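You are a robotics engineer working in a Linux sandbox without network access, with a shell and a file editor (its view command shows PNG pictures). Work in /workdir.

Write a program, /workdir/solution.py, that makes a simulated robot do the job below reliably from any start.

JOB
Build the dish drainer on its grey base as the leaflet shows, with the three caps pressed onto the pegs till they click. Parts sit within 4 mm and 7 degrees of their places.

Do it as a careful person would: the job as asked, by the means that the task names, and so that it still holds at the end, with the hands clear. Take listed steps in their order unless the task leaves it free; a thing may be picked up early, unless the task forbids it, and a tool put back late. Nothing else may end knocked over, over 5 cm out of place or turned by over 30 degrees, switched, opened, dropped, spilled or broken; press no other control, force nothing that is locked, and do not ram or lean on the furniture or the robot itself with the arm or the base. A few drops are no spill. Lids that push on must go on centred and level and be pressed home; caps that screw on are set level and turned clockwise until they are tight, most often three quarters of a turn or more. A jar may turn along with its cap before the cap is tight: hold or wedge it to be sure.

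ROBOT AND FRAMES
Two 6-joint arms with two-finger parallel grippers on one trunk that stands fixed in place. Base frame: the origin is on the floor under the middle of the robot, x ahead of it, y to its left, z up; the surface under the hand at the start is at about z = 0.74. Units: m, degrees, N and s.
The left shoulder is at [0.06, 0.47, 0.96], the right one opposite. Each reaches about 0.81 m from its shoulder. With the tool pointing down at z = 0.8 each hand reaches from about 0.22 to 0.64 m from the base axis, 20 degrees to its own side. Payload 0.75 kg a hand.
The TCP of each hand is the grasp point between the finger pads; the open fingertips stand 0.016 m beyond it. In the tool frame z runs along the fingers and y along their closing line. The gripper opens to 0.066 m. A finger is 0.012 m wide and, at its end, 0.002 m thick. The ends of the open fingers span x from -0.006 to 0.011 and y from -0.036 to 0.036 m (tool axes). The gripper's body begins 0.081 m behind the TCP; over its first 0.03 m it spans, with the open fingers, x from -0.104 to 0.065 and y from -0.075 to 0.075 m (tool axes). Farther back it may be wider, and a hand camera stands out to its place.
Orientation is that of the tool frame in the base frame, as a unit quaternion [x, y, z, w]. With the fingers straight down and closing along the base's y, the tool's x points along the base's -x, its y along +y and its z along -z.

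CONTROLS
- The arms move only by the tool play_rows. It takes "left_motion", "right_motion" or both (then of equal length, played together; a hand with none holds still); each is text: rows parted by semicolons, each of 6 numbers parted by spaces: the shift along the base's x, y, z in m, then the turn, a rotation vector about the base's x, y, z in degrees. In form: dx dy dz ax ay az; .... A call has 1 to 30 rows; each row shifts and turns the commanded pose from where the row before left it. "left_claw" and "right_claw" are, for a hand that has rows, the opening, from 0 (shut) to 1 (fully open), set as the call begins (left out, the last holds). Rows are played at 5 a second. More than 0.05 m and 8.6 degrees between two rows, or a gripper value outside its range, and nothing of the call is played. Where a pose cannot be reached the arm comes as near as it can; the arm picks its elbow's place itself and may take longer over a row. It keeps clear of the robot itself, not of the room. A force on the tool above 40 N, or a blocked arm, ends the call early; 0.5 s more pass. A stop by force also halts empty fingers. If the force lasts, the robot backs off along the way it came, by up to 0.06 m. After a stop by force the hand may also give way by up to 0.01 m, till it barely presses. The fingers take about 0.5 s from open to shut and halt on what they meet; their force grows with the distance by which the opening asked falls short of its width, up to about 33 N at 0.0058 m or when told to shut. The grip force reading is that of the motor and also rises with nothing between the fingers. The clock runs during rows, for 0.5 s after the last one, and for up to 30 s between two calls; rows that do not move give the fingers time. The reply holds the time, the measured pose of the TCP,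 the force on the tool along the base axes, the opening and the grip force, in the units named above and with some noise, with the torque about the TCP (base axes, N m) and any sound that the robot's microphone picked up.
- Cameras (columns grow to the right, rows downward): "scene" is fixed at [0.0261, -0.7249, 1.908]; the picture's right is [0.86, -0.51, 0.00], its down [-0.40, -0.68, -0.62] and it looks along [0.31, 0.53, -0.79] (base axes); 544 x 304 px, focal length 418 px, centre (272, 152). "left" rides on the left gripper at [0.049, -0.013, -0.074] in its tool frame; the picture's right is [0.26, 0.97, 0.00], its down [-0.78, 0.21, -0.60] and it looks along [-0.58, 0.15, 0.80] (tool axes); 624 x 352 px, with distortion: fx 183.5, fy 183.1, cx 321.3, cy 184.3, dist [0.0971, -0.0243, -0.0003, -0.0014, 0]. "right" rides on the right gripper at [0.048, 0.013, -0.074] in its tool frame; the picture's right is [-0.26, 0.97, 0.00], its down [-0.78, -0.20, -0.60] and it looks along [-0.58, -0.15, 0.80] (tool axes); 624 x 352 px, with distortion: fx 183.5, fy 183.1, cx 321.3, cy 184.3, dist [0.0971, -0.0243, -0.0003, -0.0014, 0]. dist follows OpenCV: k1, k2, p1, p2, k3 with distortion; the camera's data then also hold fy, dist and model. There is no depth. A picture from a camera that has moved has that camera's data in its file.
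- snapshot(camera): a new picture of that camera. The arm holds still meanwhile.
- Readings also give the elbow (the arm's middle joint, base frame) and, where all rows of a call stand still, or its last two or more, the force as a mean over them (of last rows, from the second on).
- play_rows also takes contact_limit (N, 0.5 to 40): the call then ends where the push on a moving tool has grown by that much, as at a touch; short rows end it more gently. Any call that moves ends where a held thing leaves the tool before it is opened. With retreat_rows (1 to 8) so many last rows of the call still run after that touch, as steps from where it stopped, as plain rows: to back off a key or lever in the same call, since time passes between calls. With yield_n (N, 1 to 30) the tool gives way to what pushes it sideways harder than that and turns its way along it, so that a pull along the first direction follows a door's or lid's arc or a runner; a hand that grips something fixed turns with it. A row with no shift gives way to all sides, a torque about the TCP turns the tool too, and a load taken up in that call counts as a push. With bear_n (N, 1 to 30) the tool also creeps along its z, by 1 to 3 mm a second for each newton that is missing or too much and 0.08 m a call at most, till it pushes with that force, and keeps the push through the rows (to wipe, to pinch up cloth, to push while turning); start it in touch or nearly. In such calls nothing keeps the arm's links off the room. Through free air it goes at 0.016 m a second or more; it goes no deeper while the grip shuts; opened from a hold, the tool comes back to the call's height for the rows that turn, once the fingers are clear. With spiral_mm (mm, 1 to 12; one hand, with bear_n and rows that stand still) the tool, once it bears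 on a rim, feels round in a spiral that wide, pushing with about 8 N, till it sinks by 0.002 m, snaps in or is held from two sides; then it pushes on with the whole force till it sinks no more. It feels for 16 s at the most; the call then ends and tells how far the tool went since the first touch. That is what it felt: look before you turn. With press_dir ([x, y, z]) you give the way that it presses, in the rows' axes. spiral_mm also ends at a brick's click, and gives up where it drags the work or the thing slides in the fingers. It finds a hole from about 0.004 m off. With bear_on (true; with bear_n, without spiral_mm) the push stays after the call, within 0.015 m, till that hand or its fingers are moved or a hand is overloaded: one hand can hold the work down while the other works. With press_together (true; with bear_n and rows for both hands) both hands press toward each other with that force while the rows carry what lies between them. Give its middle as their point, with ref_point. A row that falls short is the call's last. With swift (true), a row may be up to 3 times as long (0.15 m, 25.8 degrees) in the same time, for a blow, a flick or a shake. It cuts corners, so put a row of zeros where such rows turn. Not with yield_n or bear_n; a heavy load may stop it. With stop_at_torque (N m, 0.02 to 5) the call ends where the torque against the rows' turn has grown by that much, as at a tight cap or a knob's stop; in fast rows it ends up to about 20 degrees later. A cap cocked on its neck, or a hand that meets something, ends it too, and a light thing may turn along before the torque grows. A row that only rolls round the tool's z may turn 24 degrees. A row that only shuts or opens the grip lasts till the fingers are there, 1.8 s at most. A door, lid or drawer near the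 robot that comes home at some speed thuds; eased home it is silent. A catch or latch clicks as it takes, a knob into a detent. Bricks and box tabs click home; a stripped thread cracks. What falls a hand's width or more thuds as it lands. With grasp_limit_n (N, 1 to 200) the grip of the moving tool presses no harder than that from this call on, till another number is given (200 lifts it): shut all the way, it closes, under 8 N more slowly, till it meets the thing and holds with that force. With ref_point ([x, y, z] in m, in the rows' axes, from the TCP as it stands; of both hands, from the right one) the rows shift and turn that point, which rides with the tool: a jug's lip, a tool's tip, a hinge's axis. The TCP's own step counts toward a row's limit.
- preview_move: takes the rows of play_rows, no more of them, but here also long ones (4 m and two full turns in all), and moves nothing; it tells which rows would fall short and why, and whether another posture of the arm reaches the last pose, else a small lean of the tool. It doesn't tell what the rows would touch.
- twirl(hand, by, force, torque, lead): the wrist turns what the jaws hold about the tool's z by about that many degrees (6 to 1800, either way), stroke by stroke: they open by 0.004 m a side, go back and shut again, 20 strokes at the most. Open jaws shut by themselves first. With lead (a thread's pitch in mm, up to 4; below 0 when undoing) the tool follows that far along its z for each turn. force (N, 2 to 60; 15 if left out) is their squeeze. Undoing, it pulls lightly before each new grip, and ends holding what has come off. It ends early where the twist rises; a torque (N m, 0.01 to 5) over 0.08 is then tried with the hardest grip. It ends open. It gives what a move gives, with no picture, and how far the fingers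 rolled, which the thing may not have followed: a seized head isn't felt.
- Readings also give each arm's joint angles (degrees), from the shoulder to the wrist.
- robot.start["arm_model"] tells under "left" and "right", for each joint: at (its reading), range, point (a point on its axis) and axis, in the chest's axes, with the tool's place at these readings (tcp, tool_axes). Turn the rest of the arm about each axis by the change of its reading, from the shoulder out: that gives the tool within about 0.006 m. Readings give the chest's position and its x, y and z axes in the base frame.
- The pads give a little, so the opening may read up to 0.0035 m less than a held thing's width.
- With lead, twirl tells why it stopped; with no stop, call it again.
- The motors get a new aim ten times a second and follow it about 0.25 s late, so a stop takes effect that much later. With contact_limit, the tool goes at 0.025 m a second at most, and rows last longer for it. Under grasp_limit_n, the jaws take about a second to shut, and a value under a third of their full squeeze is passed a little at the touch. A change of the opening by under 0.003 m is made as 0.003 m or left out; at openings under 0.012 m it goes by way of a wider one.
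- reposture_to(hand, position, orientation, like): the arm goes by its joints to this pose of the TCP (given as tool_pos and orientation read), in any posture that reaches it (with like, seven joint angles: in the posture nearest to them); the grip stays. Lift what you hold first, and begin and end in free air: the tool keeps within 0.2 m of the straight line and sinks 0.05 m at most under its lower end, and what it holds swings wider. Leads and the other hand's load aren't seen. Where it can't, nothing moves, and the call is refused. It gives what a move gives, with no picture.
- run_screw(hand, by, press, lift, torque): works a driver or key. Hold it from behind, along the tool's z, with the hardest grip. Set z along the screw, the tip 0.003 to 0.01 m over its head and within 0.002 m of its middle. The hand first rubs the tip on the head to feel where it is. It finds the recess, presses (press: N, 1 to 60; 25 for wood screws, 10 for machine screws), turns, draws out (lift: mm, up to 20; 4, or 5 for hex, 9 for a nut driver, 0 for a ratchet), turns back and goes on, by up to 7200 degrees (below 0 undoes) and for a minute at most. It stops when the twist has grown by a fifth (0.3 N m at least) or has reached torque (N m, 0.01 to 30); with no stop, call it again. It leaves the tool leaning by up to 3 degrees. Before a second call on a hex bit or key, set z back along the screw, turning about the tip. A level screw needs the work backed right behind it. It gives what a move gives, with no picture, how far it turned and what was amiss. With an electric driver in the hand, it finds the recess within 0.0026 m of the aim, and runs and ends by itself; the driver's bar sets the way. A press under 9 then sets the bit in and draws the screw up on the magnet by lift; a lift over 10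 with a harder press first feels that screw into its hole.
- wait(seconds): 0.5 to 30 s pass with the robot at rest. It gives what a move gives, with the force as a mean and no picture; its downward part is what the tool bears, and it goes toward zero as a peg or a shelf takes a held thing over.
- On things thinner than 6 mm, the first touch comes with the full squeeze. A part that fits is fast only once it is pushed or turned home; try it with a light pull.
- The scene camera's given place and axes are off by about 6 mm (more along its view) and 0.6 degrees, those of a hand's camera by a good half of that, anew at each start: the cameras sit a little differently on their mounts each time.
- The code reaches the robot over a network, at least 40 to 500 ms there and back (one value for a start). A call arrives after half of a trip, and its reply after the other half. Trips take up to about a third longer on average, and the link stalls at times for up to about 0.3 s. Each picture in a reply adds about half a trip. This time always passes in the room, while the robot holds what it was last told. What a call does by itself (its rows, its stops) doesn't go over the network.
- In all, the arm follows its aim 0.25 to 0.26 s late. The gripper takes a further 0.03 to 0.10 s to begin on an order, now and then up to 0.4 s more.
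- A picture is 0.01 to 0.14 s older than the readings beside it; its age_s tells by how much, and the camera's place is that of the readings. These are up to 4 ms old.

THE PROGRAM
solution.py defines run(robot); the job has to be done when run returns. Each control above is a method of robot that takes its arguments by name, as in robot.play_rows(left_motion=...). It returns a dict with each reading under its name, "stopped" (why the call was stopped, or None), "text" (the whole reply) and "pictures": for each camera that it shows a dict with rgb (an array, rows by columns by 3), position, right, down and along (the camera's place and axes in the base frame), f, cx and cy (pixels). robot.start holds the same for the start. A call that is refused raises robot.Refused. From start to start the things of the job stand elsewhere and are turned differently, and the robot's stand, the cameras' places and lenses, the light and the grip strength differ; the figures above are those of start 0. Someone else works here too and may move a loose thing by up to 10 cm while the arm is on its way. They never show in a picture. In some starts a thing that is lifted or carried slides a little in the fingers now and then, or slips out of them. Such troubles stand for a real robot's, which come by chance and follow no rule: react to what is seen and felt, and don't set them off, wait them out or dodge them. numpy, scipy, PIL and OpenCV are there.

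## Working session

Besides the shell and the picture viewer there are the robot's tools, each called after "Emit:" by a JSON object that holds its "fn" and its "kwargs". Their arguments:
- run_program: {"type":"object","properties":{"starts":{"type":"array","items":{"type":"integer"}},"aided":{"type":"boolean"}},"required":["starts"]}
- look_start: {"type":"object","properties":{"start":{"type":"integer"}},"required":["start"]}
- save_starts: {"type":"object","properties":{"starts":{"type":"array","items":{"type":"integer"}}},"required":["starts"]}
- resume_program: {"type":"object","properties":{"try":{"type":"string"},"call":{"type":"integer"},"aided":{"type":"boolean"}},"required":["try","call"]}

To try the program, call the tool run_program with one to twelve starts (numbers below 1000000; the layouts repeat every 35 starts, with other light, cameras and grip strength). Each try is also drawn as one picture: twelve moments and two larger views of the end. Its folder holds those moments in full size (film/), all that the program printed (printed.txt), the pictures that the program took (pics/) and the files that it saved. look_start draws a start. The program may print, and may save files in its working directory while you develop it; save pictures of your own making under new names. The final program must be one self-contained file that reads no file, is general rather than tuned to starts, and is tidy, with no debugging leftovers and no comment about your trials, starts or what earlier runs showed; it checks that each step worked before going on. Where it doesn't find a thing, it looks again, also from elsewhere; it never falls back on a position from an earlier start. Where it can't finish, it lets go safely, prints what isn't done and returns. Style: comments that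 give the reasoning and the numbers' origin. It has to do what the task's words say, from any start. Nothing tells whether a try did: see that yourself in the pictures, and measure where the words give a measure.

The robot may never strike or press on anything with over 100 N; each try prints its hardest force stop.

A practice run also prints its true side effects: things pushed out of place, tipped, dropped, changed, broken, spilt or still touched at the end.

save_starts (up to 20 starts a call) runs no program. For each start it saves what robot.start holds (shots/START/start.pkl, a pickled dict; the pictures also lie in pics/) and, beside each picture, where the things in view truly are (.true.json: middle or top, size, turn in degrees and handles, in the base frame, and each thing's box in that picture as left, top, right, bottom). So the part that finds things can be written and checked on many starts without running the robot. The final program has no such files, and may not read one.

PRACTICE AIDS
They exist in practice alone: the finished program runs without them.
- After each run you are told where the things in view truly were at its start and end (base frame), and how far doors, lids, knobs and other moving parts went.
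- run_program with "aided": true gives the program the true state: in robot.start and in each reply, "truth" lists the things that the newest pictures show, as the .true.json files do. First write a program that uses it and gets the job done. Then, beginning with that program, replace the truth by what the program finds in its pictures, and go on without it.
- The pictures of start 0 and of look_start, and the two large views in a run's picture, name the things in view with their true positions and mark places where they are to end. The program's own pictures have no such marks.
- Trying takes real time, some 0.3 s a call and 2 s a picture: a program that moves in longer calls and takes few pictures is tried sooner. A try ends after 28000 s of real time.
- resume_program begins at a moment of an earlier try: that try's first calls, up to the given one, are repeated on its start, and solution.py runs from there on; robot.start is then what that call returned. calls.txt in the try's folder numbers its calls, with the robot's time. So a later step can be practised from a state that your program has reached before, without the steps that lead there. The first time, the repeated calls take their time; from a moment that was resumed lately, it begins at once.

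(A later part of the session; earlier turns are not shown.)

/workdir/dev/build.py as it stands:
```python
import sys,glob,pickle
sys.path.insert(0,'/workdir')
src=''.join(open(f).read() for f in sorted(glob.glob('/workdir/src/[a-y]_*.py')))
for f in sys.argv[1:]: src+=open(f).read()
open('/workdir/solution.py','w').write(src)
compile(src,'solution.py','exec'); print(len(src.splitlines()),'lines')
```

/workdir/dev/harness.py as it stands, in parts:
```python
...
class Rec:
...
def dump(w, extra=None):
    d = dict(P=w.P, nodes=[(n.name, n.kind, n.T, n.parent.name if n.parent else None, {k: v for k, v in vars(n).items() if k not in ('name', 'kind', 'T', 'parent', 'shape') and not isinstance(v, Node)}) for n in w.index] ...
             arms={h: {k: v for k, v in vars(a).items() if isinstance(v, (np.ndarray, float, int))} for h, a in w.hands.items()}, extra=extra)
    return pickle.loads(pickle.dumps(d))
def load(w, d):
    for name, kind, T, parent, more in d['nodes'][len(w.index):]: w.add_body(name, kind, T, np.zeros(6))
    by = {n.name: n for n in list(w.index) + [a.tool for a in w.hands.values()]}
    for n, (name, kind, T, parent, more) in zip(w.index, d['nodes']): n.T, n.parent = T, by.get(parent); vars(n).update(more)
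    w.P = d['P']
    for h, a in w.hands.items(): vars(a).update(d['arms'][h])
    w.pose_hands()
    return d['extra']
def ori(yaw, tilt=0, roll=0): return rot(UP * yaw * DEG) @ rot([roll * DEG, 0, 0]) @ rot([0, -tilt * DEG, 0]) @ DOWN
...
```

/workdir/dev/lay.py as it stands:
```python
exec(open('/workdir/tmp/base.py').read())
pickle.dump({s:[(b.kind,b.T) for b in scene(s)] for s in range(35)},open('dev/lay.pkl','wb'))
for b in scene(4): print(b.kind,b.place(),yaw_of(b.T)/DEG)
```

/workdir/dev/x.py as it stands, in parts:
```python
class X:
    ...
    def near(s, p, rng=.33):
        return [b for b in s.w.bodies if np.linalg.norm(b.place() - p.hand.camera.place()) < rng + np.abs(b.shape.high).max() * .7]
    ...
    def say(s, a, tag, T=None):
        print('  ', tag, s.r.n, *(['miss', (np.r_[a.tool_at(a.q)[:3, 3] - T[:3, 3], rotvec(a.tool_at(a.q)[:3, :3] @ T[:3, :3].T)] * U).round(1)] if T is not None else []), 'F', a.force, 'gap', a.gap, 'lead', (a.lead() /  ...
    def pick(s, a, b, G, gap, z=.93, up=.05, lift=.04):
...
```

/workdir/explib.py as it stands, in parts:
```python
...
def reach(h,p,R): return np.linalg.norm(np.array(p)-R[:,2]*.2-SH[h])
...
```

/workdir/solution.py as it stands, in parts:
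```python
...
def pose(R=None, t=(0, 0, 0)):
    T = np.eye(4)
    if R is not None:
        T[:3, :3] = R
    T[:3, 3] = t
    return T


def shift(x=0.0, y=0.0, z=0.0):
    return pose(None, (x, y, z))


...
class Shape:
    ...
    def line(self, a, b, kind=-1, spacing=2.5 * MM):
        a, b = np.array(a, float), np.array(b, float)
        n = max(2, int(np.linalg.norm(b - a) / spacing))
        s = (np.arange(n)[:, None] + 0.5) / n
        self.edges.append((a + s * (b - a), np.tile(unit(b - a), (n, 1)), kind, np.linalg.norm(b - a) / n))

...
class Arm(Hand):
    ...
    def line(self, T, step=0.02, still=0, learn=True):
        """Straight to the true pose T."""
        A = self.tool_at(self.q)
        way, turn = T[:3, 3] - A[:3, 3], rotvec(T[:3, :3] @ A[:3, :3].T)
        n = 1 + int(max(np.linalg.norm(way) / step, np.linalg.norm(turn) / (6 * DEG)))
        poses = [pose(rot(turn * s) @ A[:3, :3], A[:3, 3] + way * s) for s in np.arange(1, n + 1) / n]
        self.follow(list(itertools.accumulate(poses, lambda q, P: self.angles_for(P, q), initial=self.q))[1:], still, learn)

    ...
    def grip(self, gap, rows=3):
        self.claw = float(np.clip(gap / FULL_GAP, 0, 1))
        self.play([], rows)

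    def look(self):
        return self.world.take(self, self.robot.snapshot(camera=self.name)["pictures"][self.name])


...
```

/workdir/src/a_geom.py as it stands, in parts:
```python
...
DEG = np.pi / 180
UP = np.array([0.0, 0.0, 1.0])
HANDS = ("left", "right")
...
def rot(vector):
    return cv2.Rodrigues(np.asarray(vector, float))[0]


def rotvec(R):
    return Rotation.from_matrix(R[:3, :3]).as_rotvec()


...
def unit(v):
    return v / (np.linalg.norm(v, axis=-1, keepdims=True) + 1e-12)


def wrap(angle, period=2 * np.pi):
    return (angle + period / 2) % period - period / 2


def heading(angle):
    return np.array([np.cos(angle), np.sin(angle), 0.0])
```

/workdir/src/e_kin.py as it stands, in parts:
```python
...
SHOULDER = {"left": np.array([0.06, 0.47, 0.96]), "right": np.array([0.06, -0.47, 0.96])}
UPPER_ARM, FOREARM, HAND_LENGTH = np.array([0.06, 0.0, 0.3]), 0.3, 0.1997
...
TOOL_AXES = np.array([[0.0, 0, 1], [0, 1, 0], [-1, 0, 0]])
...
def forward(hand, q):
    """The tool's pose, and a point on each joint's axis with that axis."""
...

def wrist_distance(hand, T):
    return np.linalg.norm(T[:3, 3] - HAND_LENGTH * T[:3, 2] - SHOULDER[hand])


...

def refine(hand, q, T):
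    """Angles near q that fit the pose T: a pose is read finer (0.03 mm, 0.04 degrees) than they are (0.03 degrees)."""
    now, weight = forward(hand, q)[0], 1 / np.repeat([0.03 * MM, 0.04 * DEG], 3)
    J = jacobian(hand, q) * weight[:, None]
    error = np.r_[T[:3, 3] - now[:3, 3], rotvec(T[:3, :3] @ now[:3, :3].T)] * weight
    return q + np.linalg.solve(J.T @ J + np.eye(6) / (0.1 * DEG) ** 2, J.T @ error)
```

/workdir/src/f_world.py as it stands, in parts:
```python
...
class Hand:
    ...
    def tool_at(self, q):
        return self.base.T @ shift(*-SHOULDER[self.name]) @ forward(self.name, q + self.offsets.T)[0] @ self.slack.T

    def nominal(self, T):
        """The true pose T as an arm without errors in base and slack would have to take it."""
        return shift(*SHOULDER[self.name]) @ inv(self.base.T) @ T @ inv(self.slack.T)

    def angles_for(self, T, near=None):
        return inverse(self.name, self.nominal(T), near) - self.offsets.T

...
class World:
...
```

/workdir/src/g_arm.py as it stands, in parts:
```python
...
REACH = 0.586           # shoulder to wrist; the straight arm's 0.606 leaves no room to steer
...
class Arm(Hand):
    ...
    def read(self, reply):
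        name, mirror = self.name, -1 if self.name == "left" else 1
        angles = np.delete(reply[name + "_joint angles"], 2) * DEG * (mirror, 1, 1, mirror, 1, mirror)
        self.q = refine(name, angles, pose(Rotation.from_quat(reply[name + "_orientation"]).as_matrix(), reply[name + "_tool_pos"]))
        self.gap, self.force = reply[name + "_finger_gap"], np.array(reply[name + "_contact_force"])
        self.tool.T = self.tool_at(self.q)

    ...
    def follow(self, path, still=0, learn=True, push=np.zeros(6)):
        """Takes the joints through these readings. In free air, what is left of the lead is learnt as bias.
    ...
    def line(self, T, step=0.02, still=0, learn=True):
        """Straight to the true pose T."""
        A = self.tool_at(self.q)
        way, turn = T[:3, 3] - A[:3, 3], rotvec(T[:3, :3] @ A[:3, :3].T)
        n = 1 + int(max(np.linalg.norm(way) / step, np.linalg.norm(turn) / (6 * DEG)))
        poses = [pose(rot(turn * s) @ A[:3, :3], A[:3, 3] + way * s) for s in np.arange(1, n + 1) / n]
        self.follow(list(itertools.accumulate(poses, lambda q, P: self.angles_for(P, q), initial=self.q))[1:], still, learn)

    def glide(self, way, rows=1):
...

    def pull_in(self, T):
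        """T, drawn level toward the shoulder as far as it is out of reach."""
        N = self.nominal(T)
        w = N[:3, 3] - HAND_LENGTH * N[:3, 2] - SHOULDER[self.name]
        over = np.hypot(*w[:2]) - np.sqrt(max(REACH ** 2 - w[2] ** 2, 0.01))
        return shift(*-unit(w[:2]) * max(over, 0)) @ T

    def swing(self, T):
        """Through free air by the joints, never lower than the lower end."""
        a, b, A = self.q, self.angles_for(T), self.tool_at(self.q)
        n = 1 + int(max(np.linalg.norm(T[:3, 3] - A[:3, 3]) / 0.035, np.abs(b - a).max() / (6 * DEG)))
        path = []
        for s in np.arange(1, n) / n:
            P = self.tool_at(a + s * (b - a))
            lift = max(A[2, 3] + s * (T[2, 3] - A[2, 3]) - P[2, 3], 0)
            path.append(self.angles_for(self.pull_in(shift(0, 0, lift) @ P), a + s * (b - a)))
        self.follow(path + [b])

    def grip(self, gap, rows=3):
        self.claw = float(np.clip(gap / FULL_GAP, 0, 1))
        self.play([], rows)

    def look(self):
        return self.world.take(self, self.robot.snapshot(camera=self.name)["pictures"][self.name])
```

View /workdir/tmp/s.png

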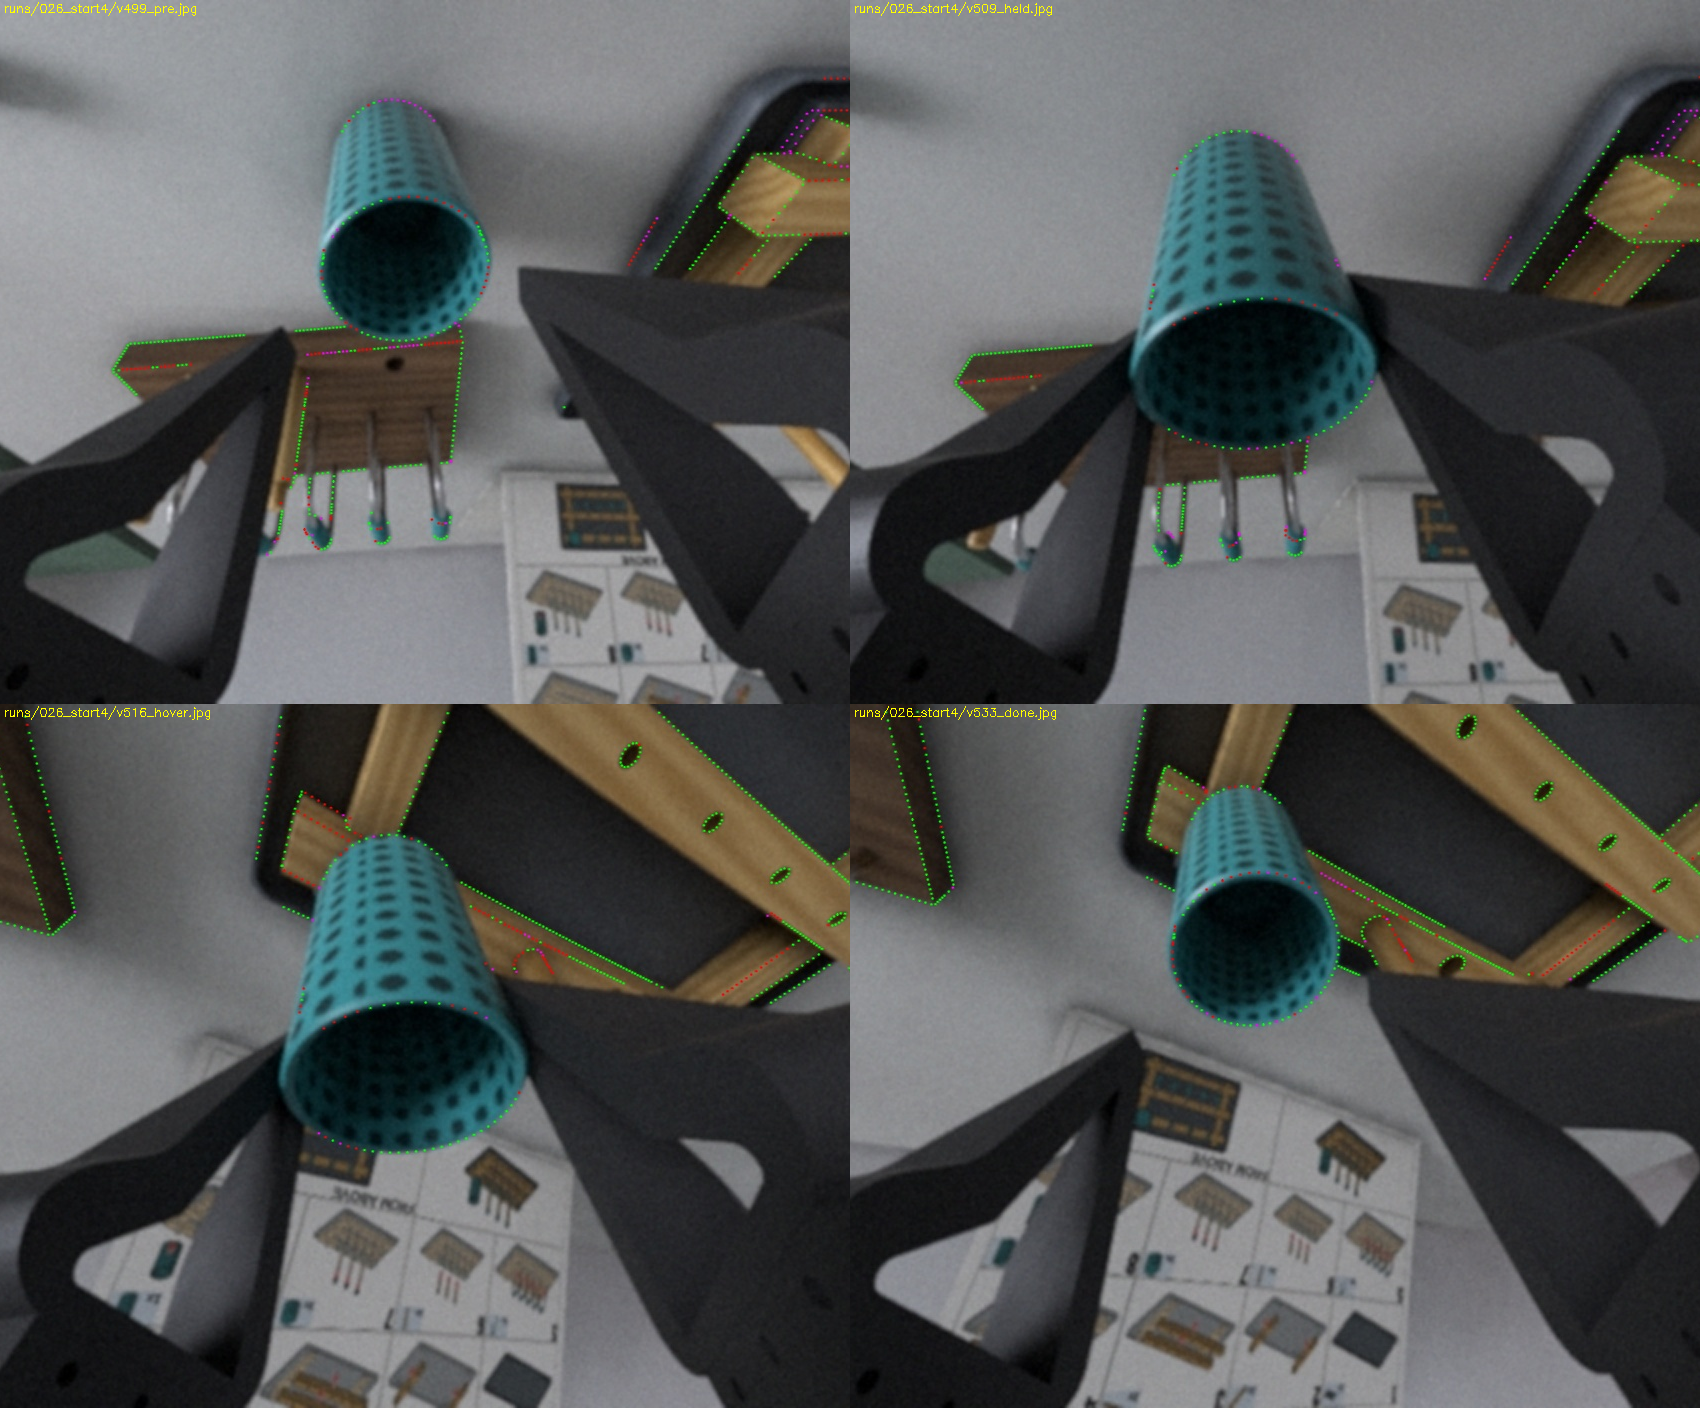

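View /workdir/runs/026_start4/film.png

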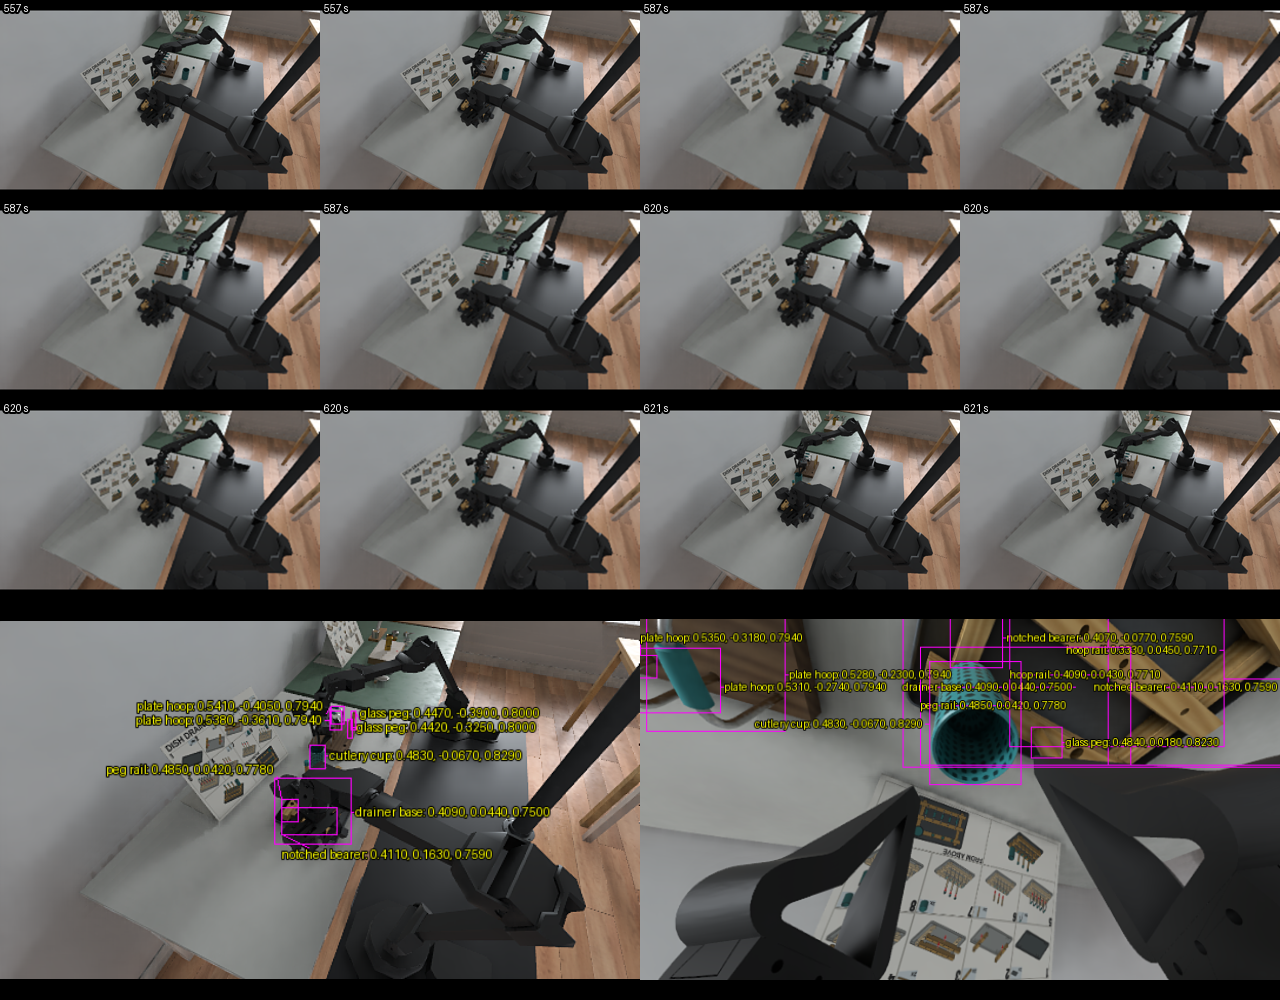

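```bash
cd /workdir; tail -32 runs/009_start4/solution.py | cut -c1-220; cat > dev/e1.py <<'EOF'
START, CK = 4, ('009_start4', 'cal')
def main(x, w, L, R, tray):
    G = pose(ori(0, 20), (0, -.1121, .027))
    x.pick(R, tray, G, .03)
    T = R.tool.T
    R.line(shift(-.095, 0, 0) @ T, .008, learn=False); x.say(R, 'pulled')
    R.grip(.03); R.line(shift(0, 0, .08) @ R.tool.T); R.look()
EOF
python3 dev/build.py dev/harness.py dev/x.py dev/e1.py
```

```text
            s.over(o, observer(o)); o.line(observer(o), .03); s.see(o, b, tag='obs')
        T = s.aim(a, b, shift(0, 0, h) @ goal()); a.settle(T); s.say(a, 'hover', T); s.see(a, b, tag='hover2')
        print('   rel', (untwist(inv(goal()) @ b.world()) * U).round(1))
    def sink(s, a, b, goal, beyond=.003):
        T = s.aim(a, b, goal()); a.line(shift(0, 0, -beyond) @ T, .004, learn=False); s.say(a, 'sunk', T)
    def release(s, a, b, gap, goal, up=.05):
        a.grip(gap); s.say(a, 'open'); T = b.world(); s.w.put(b, goal(), sigma(1, 1, 1.5, 1, 1, 1))
        a.line(a.pull_in(shift(0, 0, up) @ a.tool.T), .015); s.see(a, b, tag='done'); print('   END rel', (untwist(inv(goal()) @ b.world()) * U).round(1))
def DRAW(o, k=2):
    im = cv2.resize(o.picture.rgb.astype(np.uint8)[..., ::-1], None, fx=k, fy=k, interpolation=cv2.INTER_CUBIC)
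    for uv, e, st in zip(o.uv, o.residual(), o.strength):
        cv2.circle(im, tuple(np.rint(((uv + .5) * k - .5) * 16).astype(int)), 10, (255, 0, 255) if st < .15 else (0, 255, 0) if abs(e) < .7 else (0, 0, 255), -1, cv2.LINE_AA, 4)
    return im
def face(b, direction):
    """body-frame yaw (0/180) whose x points along direction"""
    return 0 if b.world()[:3, 0] @ direction > 0 else 180
def run(robot):
    x = X(robot, 4); w, L, R, tray = x.w, x.L, x.R, x.tray
    x.calibrate(); x.ck('cal')
    G = pose(ori(0, 20), (0, -.1121, .027))
    x.pick(L, tray, G, .025)
    T0 = tray.T; H = L.tool.T
    L.line(shift(-.062, 0, 0) @ H, .01, learn=False); x.say(L, 'pulled', shift(-.062, 0, 0) @ H)
    w.put(tray, flat(*(L.tool.T @ inv(H) @ T0)[:2, 3], yaw_of(T0), .74), level(3, 3)); L.grip(.025)
    L.line(shift(0, 0, .1) @ L.tool.T); x.see(L, tray, True, 'tray'); x.ck('pulled')
    for b, k in zip(x.B['bearer'], (1, -1)):
        f = face(b, heading(0)); G = rot4(f) @ pose(ori(0, 33 if k > 0 else 15), (-.045 if k > 0 else -.035, 0, .024))
        goal = lambda: tray.world() @ flat(k * .12, 0, (90 - f) * DEG, .004)
        x.pick(L, b, G, .04)
        x.hover(L, b, goal, .015, observer=lambda o: view(o, goal()[:3, 3], .3, tilt=45))
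        x.sink(L, b, goal); x.release(L, b, .035, goal); x.park(R); x.ck('bearer%d' % k)
def rot4(deg): return flat(0, 0, deg * DEG)
1152 lines
```

Emit:
{"fn": "resume_program", "kwargs": {"try": "009_start4", "call": 20, "aided": true}}

```text
start 4: the program crashed; ended at 55 s after 4 calls; force stops 0; side effects: none; picture: runs/027_start4/film.png
truly, at the start (base frame, m): drainer base middle [0.459, 0.038, 0.75], turned -92.0 degrees; notched bearer middle [0.37, 0.42, 0.753], turned -103.0 degrees; notched bearer middle [0.41, 0.515, 0.753], turned -87.0 degrees; hoop rail middle [0.407, 0.253, 0.754], turned 0.0 degrees; hoop rail middle [0.433, 0.302, 0.754], turned 2.0 degrees; peg rail middle [0.426, 0.356, 0.761], turned 1.0 degrees; plate hoop middle [0.528, -0.23, 0.794], turned -86.0 degrees; plate hoop middle [0.531, -0.274, 0.794], turned -86.0 degrees; plate hoop middle [0.535, -0.318, 0.794], turned -86.0 degrees; plate hoop middle [0.538, -0.361, 0.794], turned -86.0 degrees; plate hoop middle [0.541, -0.405, 0.794], turned -86.0 degrees; glass peg middle [0.437, -0.259, 0.8], turned -86.0 degrees; glass peg middle [0.442, -0.325, 0.8], turned -86.0 degrees; glass peg middle [0.447, -0.39, 0.8], turned -86.0 degrees; cutlery cup middle [0.325, -0.261, 0.785], turned -74.0 degrees; peg cap middle [0.286, -0.378, 0.749], turned 116.0 degrees
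truly, at the end (base frame, m): drainer base middle [0.459, 0.038, 0.75], turned -92.0 degrees; notched bearer middle [0.37, 0.42, 0.753], turned -103.0 degrees; notched bearer middle [0.41, 0.515, 0.753], turned -87.0 degrees; hoop rail middle [0.407, 0.253, 0.754], turned 0.0 degrees; hoop rail middle [0.433, 0.302, 0.754], turned 2.0 degrees; peg rail middle [0.426, 0.356, 0.761], turned 1.0 degrees; plate hoop middle [0.528, -0.23, 0.794], turned -86.0 degrees; plate hoop middle [0.531, -0.274, 0.794], turned -86.0 degrees; plate hoop middle [0.535, -0.318, 0.794], turned -86.0 degrees; plate hoop middle [0.538, -0.361, 0.794], turned -86.0 degrees; plate hoop middle [0.541, -0.405, 0.794], turned -86.0 degrees; glass peg middle [0.437, -0.259, 0.8], turned -86.0 degrees; glass peg middle [0.442, -0.325, 0.8], turned -86.0 degrees; glass peg middle [0.447, -0.39, 0.8], turned -86.0 degrees; cutlery cup middle [0.325, -0.261, 0.785], turned -74.0 degrees; peg cap middle [0.286, -0.378, 0.749], turned 116.0 degrees
PICK right tray0 reach 0.648
   see 23 r pre cam [-0.1  0.1  0.  -0.   0.  -0. ] obj [ 0.  0. -0.  0.  0.  0.] 10/0.98
Traceback (most recent call last):
  File "solution.py", line 1141, in run
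    try: main(x, x.w, x.L, x.R, x.tray)
         ~~~~^^^^^^^^^^^^^^^^^^^^^^^^^^
  File "solution.py", line 1149, in main
    x.pick(R, tray, G, .03)
    ~~~~~~^^^^^^^^^^^^^^^^^
  File "solution.py", line 1109, in pick
    a.settle(shift(0, 0, .004) @ b.world() @ G); s.see(a, b, tag='at'); a.settle(b.world() @ G); s.say(a, 'at', b.world() @ G)
    ~~~~~~~~^^^^^^^^^^^^^^^^^^^^^^^^^^^^^^^^^^^
  File "solution.py", line 998, in settle
    self.line(T, step)
    ~~~~~~~~~^^^^^^^^^
  File "solution.py", line 982, in line
    self.follow(list(itertools.accumulate(poses, lambda q, P: self.angles_for(P, q), initial=self.q))[1:], still, learn)
    ~~~~~~~~~~~^^^^^^^^^^^^^^^^^^^^^^^^^^^^^^^^^^^^^^^^^^^^^^^^^^^^^^^^^^^^^^^^^^^^^^^^^^^^^^^^^^^^^^^^^^^^^^^^^^^^^^^^^
  File "solution.py", line 968, in follow
    self.play(commands, still)
    ~~~~~~~~~^^^^^^^^^^^^^^^^^
  File "solution.py", line 955, in play
    raise Stopped(reply["stopped"] or "out of reach")
<run_path>.Stopped: out of reach
```

```bash
cd /workdir; sed -i 's/R\./L./g; s/(R,/(L,/g' dev/e1.py; python3 dev/build.py dev/harness.py dev/x.py dev/e1.py; python3 tmp/lay.py | cut -c1-260
```

```text
1152 lines
0: drab (516,93,-89) notb (489,570,-70) (390,482,-82) hoor (450,293,-1) (498,336,0) pegr (475,400,0) cutc (356,-331) pegc (333,34) hoops5 [ 532. -219.  794.] -85 pegs3 z0 0.740  chest 0.9598 sh [0.06, 0.47]
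1: drab (542,83,180) notb (555,384,-79) (596,524,44) hoor (503,230,2) (564,281,2) pegr (558,328,0) cutc (418,-115) pegc (518,-445) hoops5 [ 573. -294.  794.] -85 pegs3 z0 0.740  chest 0.9601 sh [0.06, 0.47]
2: drab (395,-8,-93) notb (408,345,-91) (465,483,148) hoor (474,197,-1) (451,258,-1) pegr (425,300,0) cutc (399,-529) pegc (562,-89) hoops5 [ 498. -332.  794.] -89 pegs3 z0 0.740  chest 0.96 sh [0.06, 0.47]
3: drab (364,-19,-93) notb (438,351,-95) (533,445,59) hoor (430,192,-5) (425,245,0) pegr (393,299,1) cutc (485,-543) pegc (383,-276) hoops5 [ 552. -333.  794.] -90 pegs3 z0 0.740  chest 0.9598 sh [0.06, 0.47]
4: drab (459,38,-92) notb (370,420,-103) (410,515,-87) hoor (407,253,0) (433,302,2) pegr (426,356,1) cutc (325,-261) pegc (286,-378) hoops5 [ 535. -318.  794.] -86 pegs3 z0 0.740  chest 0.9602 sh [0.06, 0.47]
5: drab (516,-60,-93) notb (520,305,-90) (527,424,-156) hoor (488,147,-2) (498,199,3) pegr (499,257,3) cutc (452,-608) pegc (357,-146) hoops5 [ 577. -365.  794.] -87 pegs3 z0 0.740  chest 0.9599 sh [0.06, 0.47]
6: drab (524,45,-88) notb (502,455,-98) (547,507,-91) hoor (511,267,-9) (547,380,-177) pegr (567,583,166) cutc (421,-437) pegc (361,-36) hoops5 [ 625. -273.  794.] -71 pegs3 z0 0.740  chest 0.9601 sh [0.06, 0.47]
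7: drab (564,-13,-92) notb (490,340,-92) (502,447,-68) hoor (583,199,-2) (525,245,0) pegr (641,285,180) cutc (393,-81) pegc (469,-396) hoops5 [ 631. -370.  794.] -100 pegs3 z0 0.740  chest 0.9602 sh [0.06, 0.47]
8: drab (450,106,176) notb (392,455,99) (523,589,-73) hoor (469,292,0) (410,338,-2) pegr (415,389,1) cutc (294,-136) pegc (337,-361) hoops5 [ 510. -235.  794.] -90 pegs3 z0 0.740  chest 0.96 sh [0.06, 0.47]
9: drab (428,0,-90) notb (411,372,90) (410,463,70) hoor (424,202,1) (425,245,0) pegr (438,310,-2) cutc (311,-291) pegc (341,-426) hoops5 [ 521. -304.  794.] -77 pegs3 z0 0.740  chest 0.9601 sh [0.06, 0.47]
10: drab (567,44,-89) notb (581,409,-102) (525,502,78) hoor (516,237,0) (547,295,-5) pegr (525,350,0) cutc (399,-257) pegc (600,-162) hoops5 [ 648. -326.  794.] -90 pegs3 z0 0.740  chest 0.9599 sh [0.06, 0.47]
11: drab (411,72,177) notb (442,409,-89) (511,513,125) hoor (465,247,-2) (425,295,0) pegr (438,361,3) cutc (340,-294) pegc (262,-319) hoops5 [ 551. -247.  794.] -92 pegs3 z0 0.740  chest 0.9599 sh [0.06, 0.47]
12: drab (389,-59,-87) notb (450,352,-97) (351,444,83) hoor (413,151,-3) (421,206,1) pegr (429,266,0) cutc (313,-281) pegc (325,-538) hoops5 [ 546. -374.  794.] -86 pegs3 z0 0.740  chest 0.96 sh [0.06, 0.47]
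13: drab (403,-21,-97) notb (486,396,-86) (339,473,-84) hoor (403,195,3) (375,245,0) pegr (406,294,-3) cutc (293,-523) pegc  hoops5 [ 431. -351.  794.] -97 pegs3 z0 0.740 {'hoop holder'} chest 0.9599 sh [0.06, 0.47]
14: drab (422,58,166) notb (519,470,86) (445,610,114) hoor (489,276,2) (505,353,1) pegr (481,396,-1) cutc (349,-208) pegc (340,-270) hoops5 [ 516. -236.  794.] -83 pegs3 z0 0.740  chest 0.9602 sh [0.06, 0.47]
15: drab (504,138,-86) notb (482,494,-91) (444,636,30) hoor (509,346,3) (532,398,-2) pegr (513,442,1) cutc (551,-351) pegc (411,-262) hoops5 [ 592. -168.  794.] -88 pegs3 z0 0.740  chest 0.96 sh [0.06, 0.47]
16: drab (436,-20,-92) notb (420,355,-90) (441,416,97) hoor (420,221,-4) (417,514,19) pegr (405,293,5) cutc (326,-245) pegc (517,-534) hoops5 [ 541. -325.  794.] -84 pegs3 z0 0.740  chest 0.96 sh [0.06, 0.47]
17: drab (396,100,8) notb (315,506,-84) (526,579,-134) hoor (365,319,-14) (366,400,-2) pegr (375,450,0) cutc (282,-383) pegc (311,-196) hoops5 [ 473. -200.  794.] -101 pegs3 z0 0.740  chest 0.96 sh [0.06, 0.47]
18: drab (550,14,-6) notb (459,409,-84) (549,516,100) hoor (505,248,2) (525,295,0) pegr (521,359,0) cutc (487,-502) pegc (444,-197) hoops5 [ 635. -292.  794.] -76 pegs3 z0 0.740  chest 0.9601 sh [0.06, 0.47]
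19: drab (570,-20,-93) notb (526,386,-92) (507,504,-35) hoor (531,199,-2) (621,260,0) pegr (553,308,1) cutc (408,-276) pegc (388,-144) hoops5 [ 603. -337.  794.] -98 pegs3 z0 0.740  chest 0.9598 sh [0.06, 0.47]
20: drab (433,54,-87) notb (442,625,-94) (437,532,-80) hoor (428,266,-6) (403,333,-3) pegr (376,411,9) cutc (283,-272) pegc (269,-88) hoops5 [ 524. -275.  794.] -101 pegs3 z0 0.740  chest 0.96 sh [0.06, 0.47]
21: drab (508,-9,91) notb (486,356,-86) (415,498,163) hoor (463,197,0) (456,249,4) pegr (546,313,0) cutc (381,-492) pegc (386,-310) hoops5 [ 603. -340.  794.] -90 pegs3 z0 0.740  chest 0.9601 sh [0.06, 0.47]
22: drab (412,-81,-89) notb (482,330,-85) (326,381,-92) hoor (425,141,1) (407,233,-166) pegr (443,442,175) cutc (370,-374) pegc (354,-446) hoops5 [ 556. -413.  794.] -95 pegs3 z0 0.740  chest 0.9598 sh [0.06, 0.47]
23: drab (623,98,-90) notb (570,505,-90) (599,553,92) hoor (621,330,1) (439,142,-92) pegr (576,435,10) cutc (427,-205) pegc (470,-94) hoops5 [ 642. -202.  794.] -90 pegs3 z0 0.740  chest 0.9602 sh [0.06, 0.47]
24: drab (539,-64,-88) notb (485,434,66) (592,335,-100) hoor (553,146,1) (525,200,4) pegr (521,273,-2) cutc (367,-289) pegc (426,-401) hoops5 [ 611. -415.  794.] -114 pegs3 z0 0.740  chest 0.9599 sh [0.06, 0.47]
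25: drab (559,135,-86) notb (486,505,-85) (534,619,-111) hoor (538,342,-2) (566,391,-2) pegr (626,443,0) cutc (448,-352) pegc (379,184) hoops5 [ 616. -178.  794.] -89 pegs3 z0 0.740  chest 0.96 sh [0.06, 0.47]
26: drab (417,69,-4) notb (483,249,-90) (420,587,-128) hoor (416,295,1) (425,350,-2) pegr (448,398,-1) cutc (264,-215) pegc (357,-97) hoops5 [ 510. -219.  794.] -91 pegs3 z0 0.740  chest 0.9599 sh [0.06, 0.47]
27: drab (444,142,-88) notb (370,647,75) (429,583,-91) hoor (425,340,0) (425,416,0) pegr (495,499,-175) cutc (351,-372) pegc (266,42) hoops5 [ 471. -180.  794.] -94 pegs3 z0 0.740  chest 0.9602 sh [0.06, 0.47]
28: drab (414,-9,-6) notb (447,517,103) (320,412,79) hoor (444,168,-4) (407,234,5) pegr (476,319,7) cutc (312,-366) pegc (278,-227) hoops5 [ 548. -310.  794.] -100 pegs3 z0 0.740  chest 0.9599 sh [0.06, 0.47]
29: drab (429,61,89) notb (356,584,-85) (367,515,-83) hoor (417,303,-2) (409,359,-1) pegr (437,448,-4) cutc (339,-377) pegc (358,-216) hoops5 [ 532. -267.  794.] -92 pegs3 z0 0.740  chest 0.96 sh [0.06, 0.47]
30: drab (543,126,-84) notb (491,503,90) (643,563,79) hoor (512,335,-2) (493,407,-1) pegr (525,450,0) cutc (441,-405) pegc (373,176) hoops5 [ 651. -197.  794.] -91 pegs3 z0 0.740  chest 0.9599 sh [0.06, 0.47]
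31: drab (528,-16,89) notb (460,351,-91) (668,481,-154) hoor (503,196,4) (529,246,0) pegr (510,309,1) cutc (582,-508) pegc (361,-344) hoops5 [ 610. -335.  794.] -90 pegs3 z0 0.740  chest 0.96 sh [0.06, 0.47]
32: drab (372,120,-4) notb (304,472,-91) (501,551,-65) hoor (389,287,1) (389,343,1) pegr (385,402,1) cutc (562,-376) pegc (220,-99) hoops5 [ 407. -158.  794.] -68 pegs3 z0 0.740  chest 0.9599 sh [0.06, 0.47]
33: drab (597,39,-92) notb (616,404,-84) (473,527,-49) hoor (582,241,1) (656,291,-1) pegr (603,335,-1) cutc (741,-362) pegc (450,-241) hoops5 [ 612. -270.  794.] -85 pegs3 z0 0.740  chest 0.96 sh [0.06, 0.47]
34: drab (436,53,84) notb (370,405,-90) (358,515,-124) hoor (218,97,88) (399,278,8) pegr (411,360,-180) cutc (260,-187) pegc (346,-166) hoops5 [ 508. -323.  794.] -96 pegs3 z0 0.740  chest 0.9599 sh [0.06, 0.47]
{'drainer base': {(0.33, 0.23, 0.02, 0)}, 'notched bearer': {(0.02, 0.2, 0.026, 0)}, 'hoop rail': {(0.3, 0.022, 0.028, 0)}, 'peg rail': {(0.3, 0.022, 0.043, 0)}, 'plate hoop': {(0.013, 0.084, 0.098, 0)}, 'glass peg': {(0.014, 0.014, 0.11, 0)}, 'cutlery cup': {
```

Emit:
{"fn": "resume_program", "kwargs": {"try": "009_start4", "call": 20, "aided": true}}

```text
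start 4: the program ran to its end; ended at 64 s after 14 calls; force stops 0; side effects: none; picture: runs/028_start4/film.png
truly, at the start (base frame, m): drainer base middle [0.459, 0.038, 0.75], turned -92.0 degrees; notched bearer middle [0.37, 0.42, 0.753], turned -103.0 degrees; notched bearer middle [0.41, 0.515, 0.753], turned -87.0 degrees; hoop rail middle [0.407, 0.253, 0.754], turned 0.0 degrees; hoop rail middle [0.433, 0.302, 0.754], turned 2.0 degrees; peg rail middle [0.426, 0.356, 0.761], turned 1.0 degrees; plate hoop middle [0.528, -0.23, 0.794], turned -86.0 degrees; plate hoop middle [0.531, -0.274, 0.794], turned -86.0 degrees; plate hoop middle [0.535, -0.318, 0.794], turned -86.0 degrees; plate hoop middle [0.538, -0.361, 0.794], turned -86.0 degrees; plate hoop middle [0.541, -0.405, 0.794], turned -86.0 degrees; glass peg middle [0.437, -0.259, 0.8], turned -86.0 degrees; glass peg middle [0.442, -0.325, 0.8], turned -86.0 degrees; glass peg middle [0.447, -0.39, 0.8], turned -86.0 degrees; cutlery cup middle [0.325, -0.261, 0.785], turned -74.0 degrees; peg cap middle [0.286, -0.378, 0.749], turned 116.0 degrees
truly, at the end (base frame, m): drainer base middle [0.372, 0.043, 0.75], turned -91.0 degrees; notched bearer middle [0.37, 0.42, 0.753], turned -103.0 degrees; notched bearer middle [0.41, 0.515, 0.753], turned -87.0 degrees; hoop rail middle [0.407, 0.253, 0.754], turned 0.0 degrees; hoop rail middle [0.433, 0.302, 0.754], turned 2.0 degrees; peg rail middle [0.426, 0.356, 0.761], turned 1.0 degrees; plate hoop middle [0.528, -0.23, 0.794], turned -86.0 degrees; plate hoop middle [0.531, -0.274, 0.794], turned -86.0 degrees; plate hoop middle [0.535, -0.318, 0.794], turned -86.0 degrees; plate hoop middle [0.538,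 -0.361, 0.794], turned -86.0 degrees; plate hoop middle [0.541, -0.405, 0.794], turned -86.0 degrees; glass peg middle [0.437, -0.259, 0.8], turned -86.0 degrees; glass peg middle [0.442, -0.325, 0.8], turned -86.0 degrees; glass peg middle [0.447, -0.39, 0.8], turned -86.0 degrees; cutlery cup middle [0.325, -0.261, 0.785], turned -74.0 degrees; peg cap middle [0.286, -0.378, 0.749], turned 116.0 degrees
PICK left tray0 reach 0.462
   see 23 l pre cam [ 0.3 -0.4  0.3  0.  -0.  -0.1] obj [-0.  0. -0.  0.  0. -0.] 23/0.98
   see 27 l at cam [ 0.  -0.1 -0.  -0.   0.  -0. ] obj [-0.1  0.  -0.   0.   0.  -0. ] 18/0.99
   at 29 miss [-0.1  0.3  0.   0.1  0.1  0.1] F [ 8.  -6.7 -5.4] gap 0.0299 lead [ 0.31 -1.95 -0.13 -0.04 -0.02  0.09] 
   shut 30 miss [-0.9  1.1  0.4  0.1  0.1  0. ] F [ 5.  -6.8  0. ] gap 0.0029 lead [ 0.32 -1.76 -0.38 -0.06 -0.02  0.03] 
   pulled 31 F [ 8.8 -5.1 -0.1] gap 0.0029 lead [-1.19 -1.77 -0.06 -0.27  0.17 -0.24]
```

```bash
cd /workdir; python3 - <<'EOF'
import re
s=open('src/e_kin.py').read()
a=s.index('def wrist_distance'); b=s.index('def refine')
s=s[:a]+'''def wrist_of(hand, T):
    """From the shoulder to the wrist; T may be a stack of poses."""
    return T[..., :3, 3] - HAND_LENGTH * T[..., :3, 2] - SHOULDER[hand]


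def inverse(hand, T, near=None):
    """The angles with the elbow up; the arm is stretched toward what it cannot reach. The wrist may bend
    either way: the one is taken that leaves the forearm's roll nearest to that of 'near', or to zero."""
    x, y, z = np.moveaxis(wrist_of(hand, T), -1, 0)
    a, d = np.linalg.norm(UPPER_ARM), np.sqrt(x * x + y * y + z * z)
    at_shoulder = np.arccos(np.clip((a * a + d * d - FOREARM ** 2) / (2 * a * d), -1, 1))
    at_elbow = np.arccos(np.clip((d * d - a * a - FOREARM ** 2) / (2 * a * FOREARM), -1, 1))
    crank = np.arctan2(UPPER_ARM[0], UPPER_ARM[2])
    turn, shoulder, elbow = np.arctan2(y, x), np.arctan2(np.hypot(x, y), z) - at_shoulder - crank, at_elbow + crank
    ahead = heading(turn) * np.sin(shoulder + elbow)[..., None] + UP * np.cos(shoulder + elbow)[..., None]
    left = heading(turn + np.pi / 2)
    R = np.stack([ahead, left, np.cross(ahead, left)], -2) @ T[..., :3, :3] @ TOOL_AXES.T
    roll, spin = np.arctan2(R[..., 1, 0], -R[..., 2, 0]), np.arctan2(R[..., 0, 1], R[..., 0, 2])
    other = np.abs(wrap(roll - (0 if near is None else near[3]))) > np.pi / 2
    bend = np.arccos(np.clip(R[..., 0, 0], -1, 1)) * np.where(other, -1, 1)
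    return np.stack([turn, shoulder, elbow, wrap(roll + np.pi * other), bend, wrap(spin + np.pi * other)], -1)


'''+s[b:]
open('src/e_kin.py','w').write(s)
s=open('src/a_geom.py').read()
s=s.replace("    return np.array([np.cos(angle), np.sin(angle), 0.0])","    return np.stack([np.cos(angle), np.sin(angle), 0.0 * angle], -1)")
s+='''

def pointing(yaw=0.0, tilt=0.0, roll=0.0):
    """A tool that points down with its camera at the back. 'tilt' swings its tips forward about their closing
    line, 'roll' swings them to the left, and 'yaw' then turns it all about the upright. In degrees."""
    return rot(UP * yaw * DEG) @ rot([roll * DEG, 0, 0]) @ rot([0, -tilt * DEG, 0]) @ np.diag([-1.0, 1, -1])
'''
open('src/a_geom.py','w').write(s)
EOF
grep -n "wrist_distance" -r src dev/*.py | cut -c1-100; python3 - <<'EOF'
import sys; sys.path.insert(0,'/workdir/tmp')
from base import *
r=np.random.default_rng(0)
for i in range(5):
    q=r.uniform([-1,-.5,.5,-1.2,.3,-2.5],[1,.9,2,1.2,1.8,2.5]); T=forward('left',q)[0]
    print(np.abs(inverse('left',T)-q).max(), inverse('left',np.array([T,T])).shape)
import pickle
L=pickle.load(open('/workdir/runs/007_start0/log.pkl','rb')); print(type(L),len(L))
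import json
print(json.load(open('/workdir/shots/23/pics/000_scene.true.json')).keys())
EOF
```

```text
dev/x.py:46:        a.claw = gap / FULL_GAP; print('PICK', a.name, b.name, 'reach %.3f' % wrist_dist
dev/x.py:56:        print('PLACE', b.name, 'reach %.3f' % wrist_distance(a.name, s.aim(a, b, goal())
1.7763568394002505e-15 (2, 6)
2.220446049250313e-16 (2, 6)
2.220446049250313e-16 (2, 6)
3.885780586188048e-15 (2, 6)
2.220446049250313e-16 (2, 6)
<class 'list'> 366
dict_keys(['time_s', 'things'])
```

```bash
cd /workdir; python3 - <<'EOF'
s=open('src/g_arm.py').read()
a=s.index('    def pull_in'); b=s.index('    def grip')
s=s[:a]+'''    def pull_in(self, T):
        """T, drawn level toward the shoulder as far as it is out of reach."""
        w = wrist_of(self.name, self.nominal(T))
        over = np.hypot(*w[:2]) - np.sqrt(max(REACH ** 2 - w[2] ** 2, 0.01))
        return shift(*-unit(w[:2]) * max(over, 0)) @ T

    def across(self, A, B, step=0.035):
        """Poses after A up to B. Lean and turn change apart, so that what is level at both ends stays level,
        and the turn goes the way round that the hand's joint allows."""
        ends = []
        for T in (A, B):
            R = T[:3, :3] @ pointing()
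            turn = np.arctan2(R[1, 0] - R[0, 1], R[0, 0] + R[1, 1])
            azimuth = np.arctan2(*wrist_of(self.name, T)[1::-1])
            ends.append(np.r_[T[:3, 3], rotvec(rot(-turn * UP) @ R), azimuth + wrap(turn - azimuth)])
        change = ends[1] - ends[0]
        n = 1 + int(max(np.linalg.norm(change[:3]) / step, np.linalg.norm(change[3:]) / (7 * DEG)))
        return [self.pull_in(pose(rot(v[6] * UP) @ rot(v[3:6]) @ pointing(), v[:3]))
                for v in np.linspace(*ends, n + 1)[1:]]

    def through(self, poses, still=0, learn=True):
        self.follow(list(itertools.accumulate(poses, lambda q, P: self.angles_for(P, q), initial=self.q))[1:], still, learn)

'''+s[b:]
s=s.replace('''        poses = [pose(rot(turn * s) @ A[:3, :3], A[:3, 3] + way * s) for s in np.arange(1, n + 1) / n]
        self.follow(list(itertools.accumulate(poses, lambda q, P: self.angles_for(P, q), initial=self.q))[1:], still, learn)
''','''        self.through([pose(rot(turn * s) @ A[:3, :3], A[:3, 3] + way * s) for s in np.arange(1, n + 1) / n], still, learn)
''')
open('src/g_arm.py','w').write(s)
EOF
cat > dev/e1.py <<'EOF'
VIEWS = ((0.30, 0.18, -25, 10), (0.42, 0.22, -85, 8), (0.21, 0.17, -10, -6), (0.42, 0.45, -80, 0), (0.50, 0.42, -5, 12), (0.30, 0.55, 10, 8))
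def run(robot):
    r = Rec(robot); w = World(); w.hands = {h: Arm(w, h, r) for h in HANDS}
    def go(a, x, y, yaw, tilt):
        s = 1 if a.name == 'left' else -1
        a.through(a.across(a.tool_at(a.q), pose(pointing(s * yaw, tilt), (x, s * y, 1.03))))
    for a in w.hands.values(): go(a, .26, .52, 0, 0)
    for a in w.hands.values():
        for v in VIEWS: go(a, *v); a.look()
        go(a, .26, .52, 0, 0)
    r.snapshot(camera='scene')
    pickle.dump(r.log, open('log.pkl', 'wb')); pickle.dump(r.start, open('start.pkl', 'wb'))
EOF
python3 dev/build.py dev/harness.py dev/e1.py
```

```text
1086 lines
```

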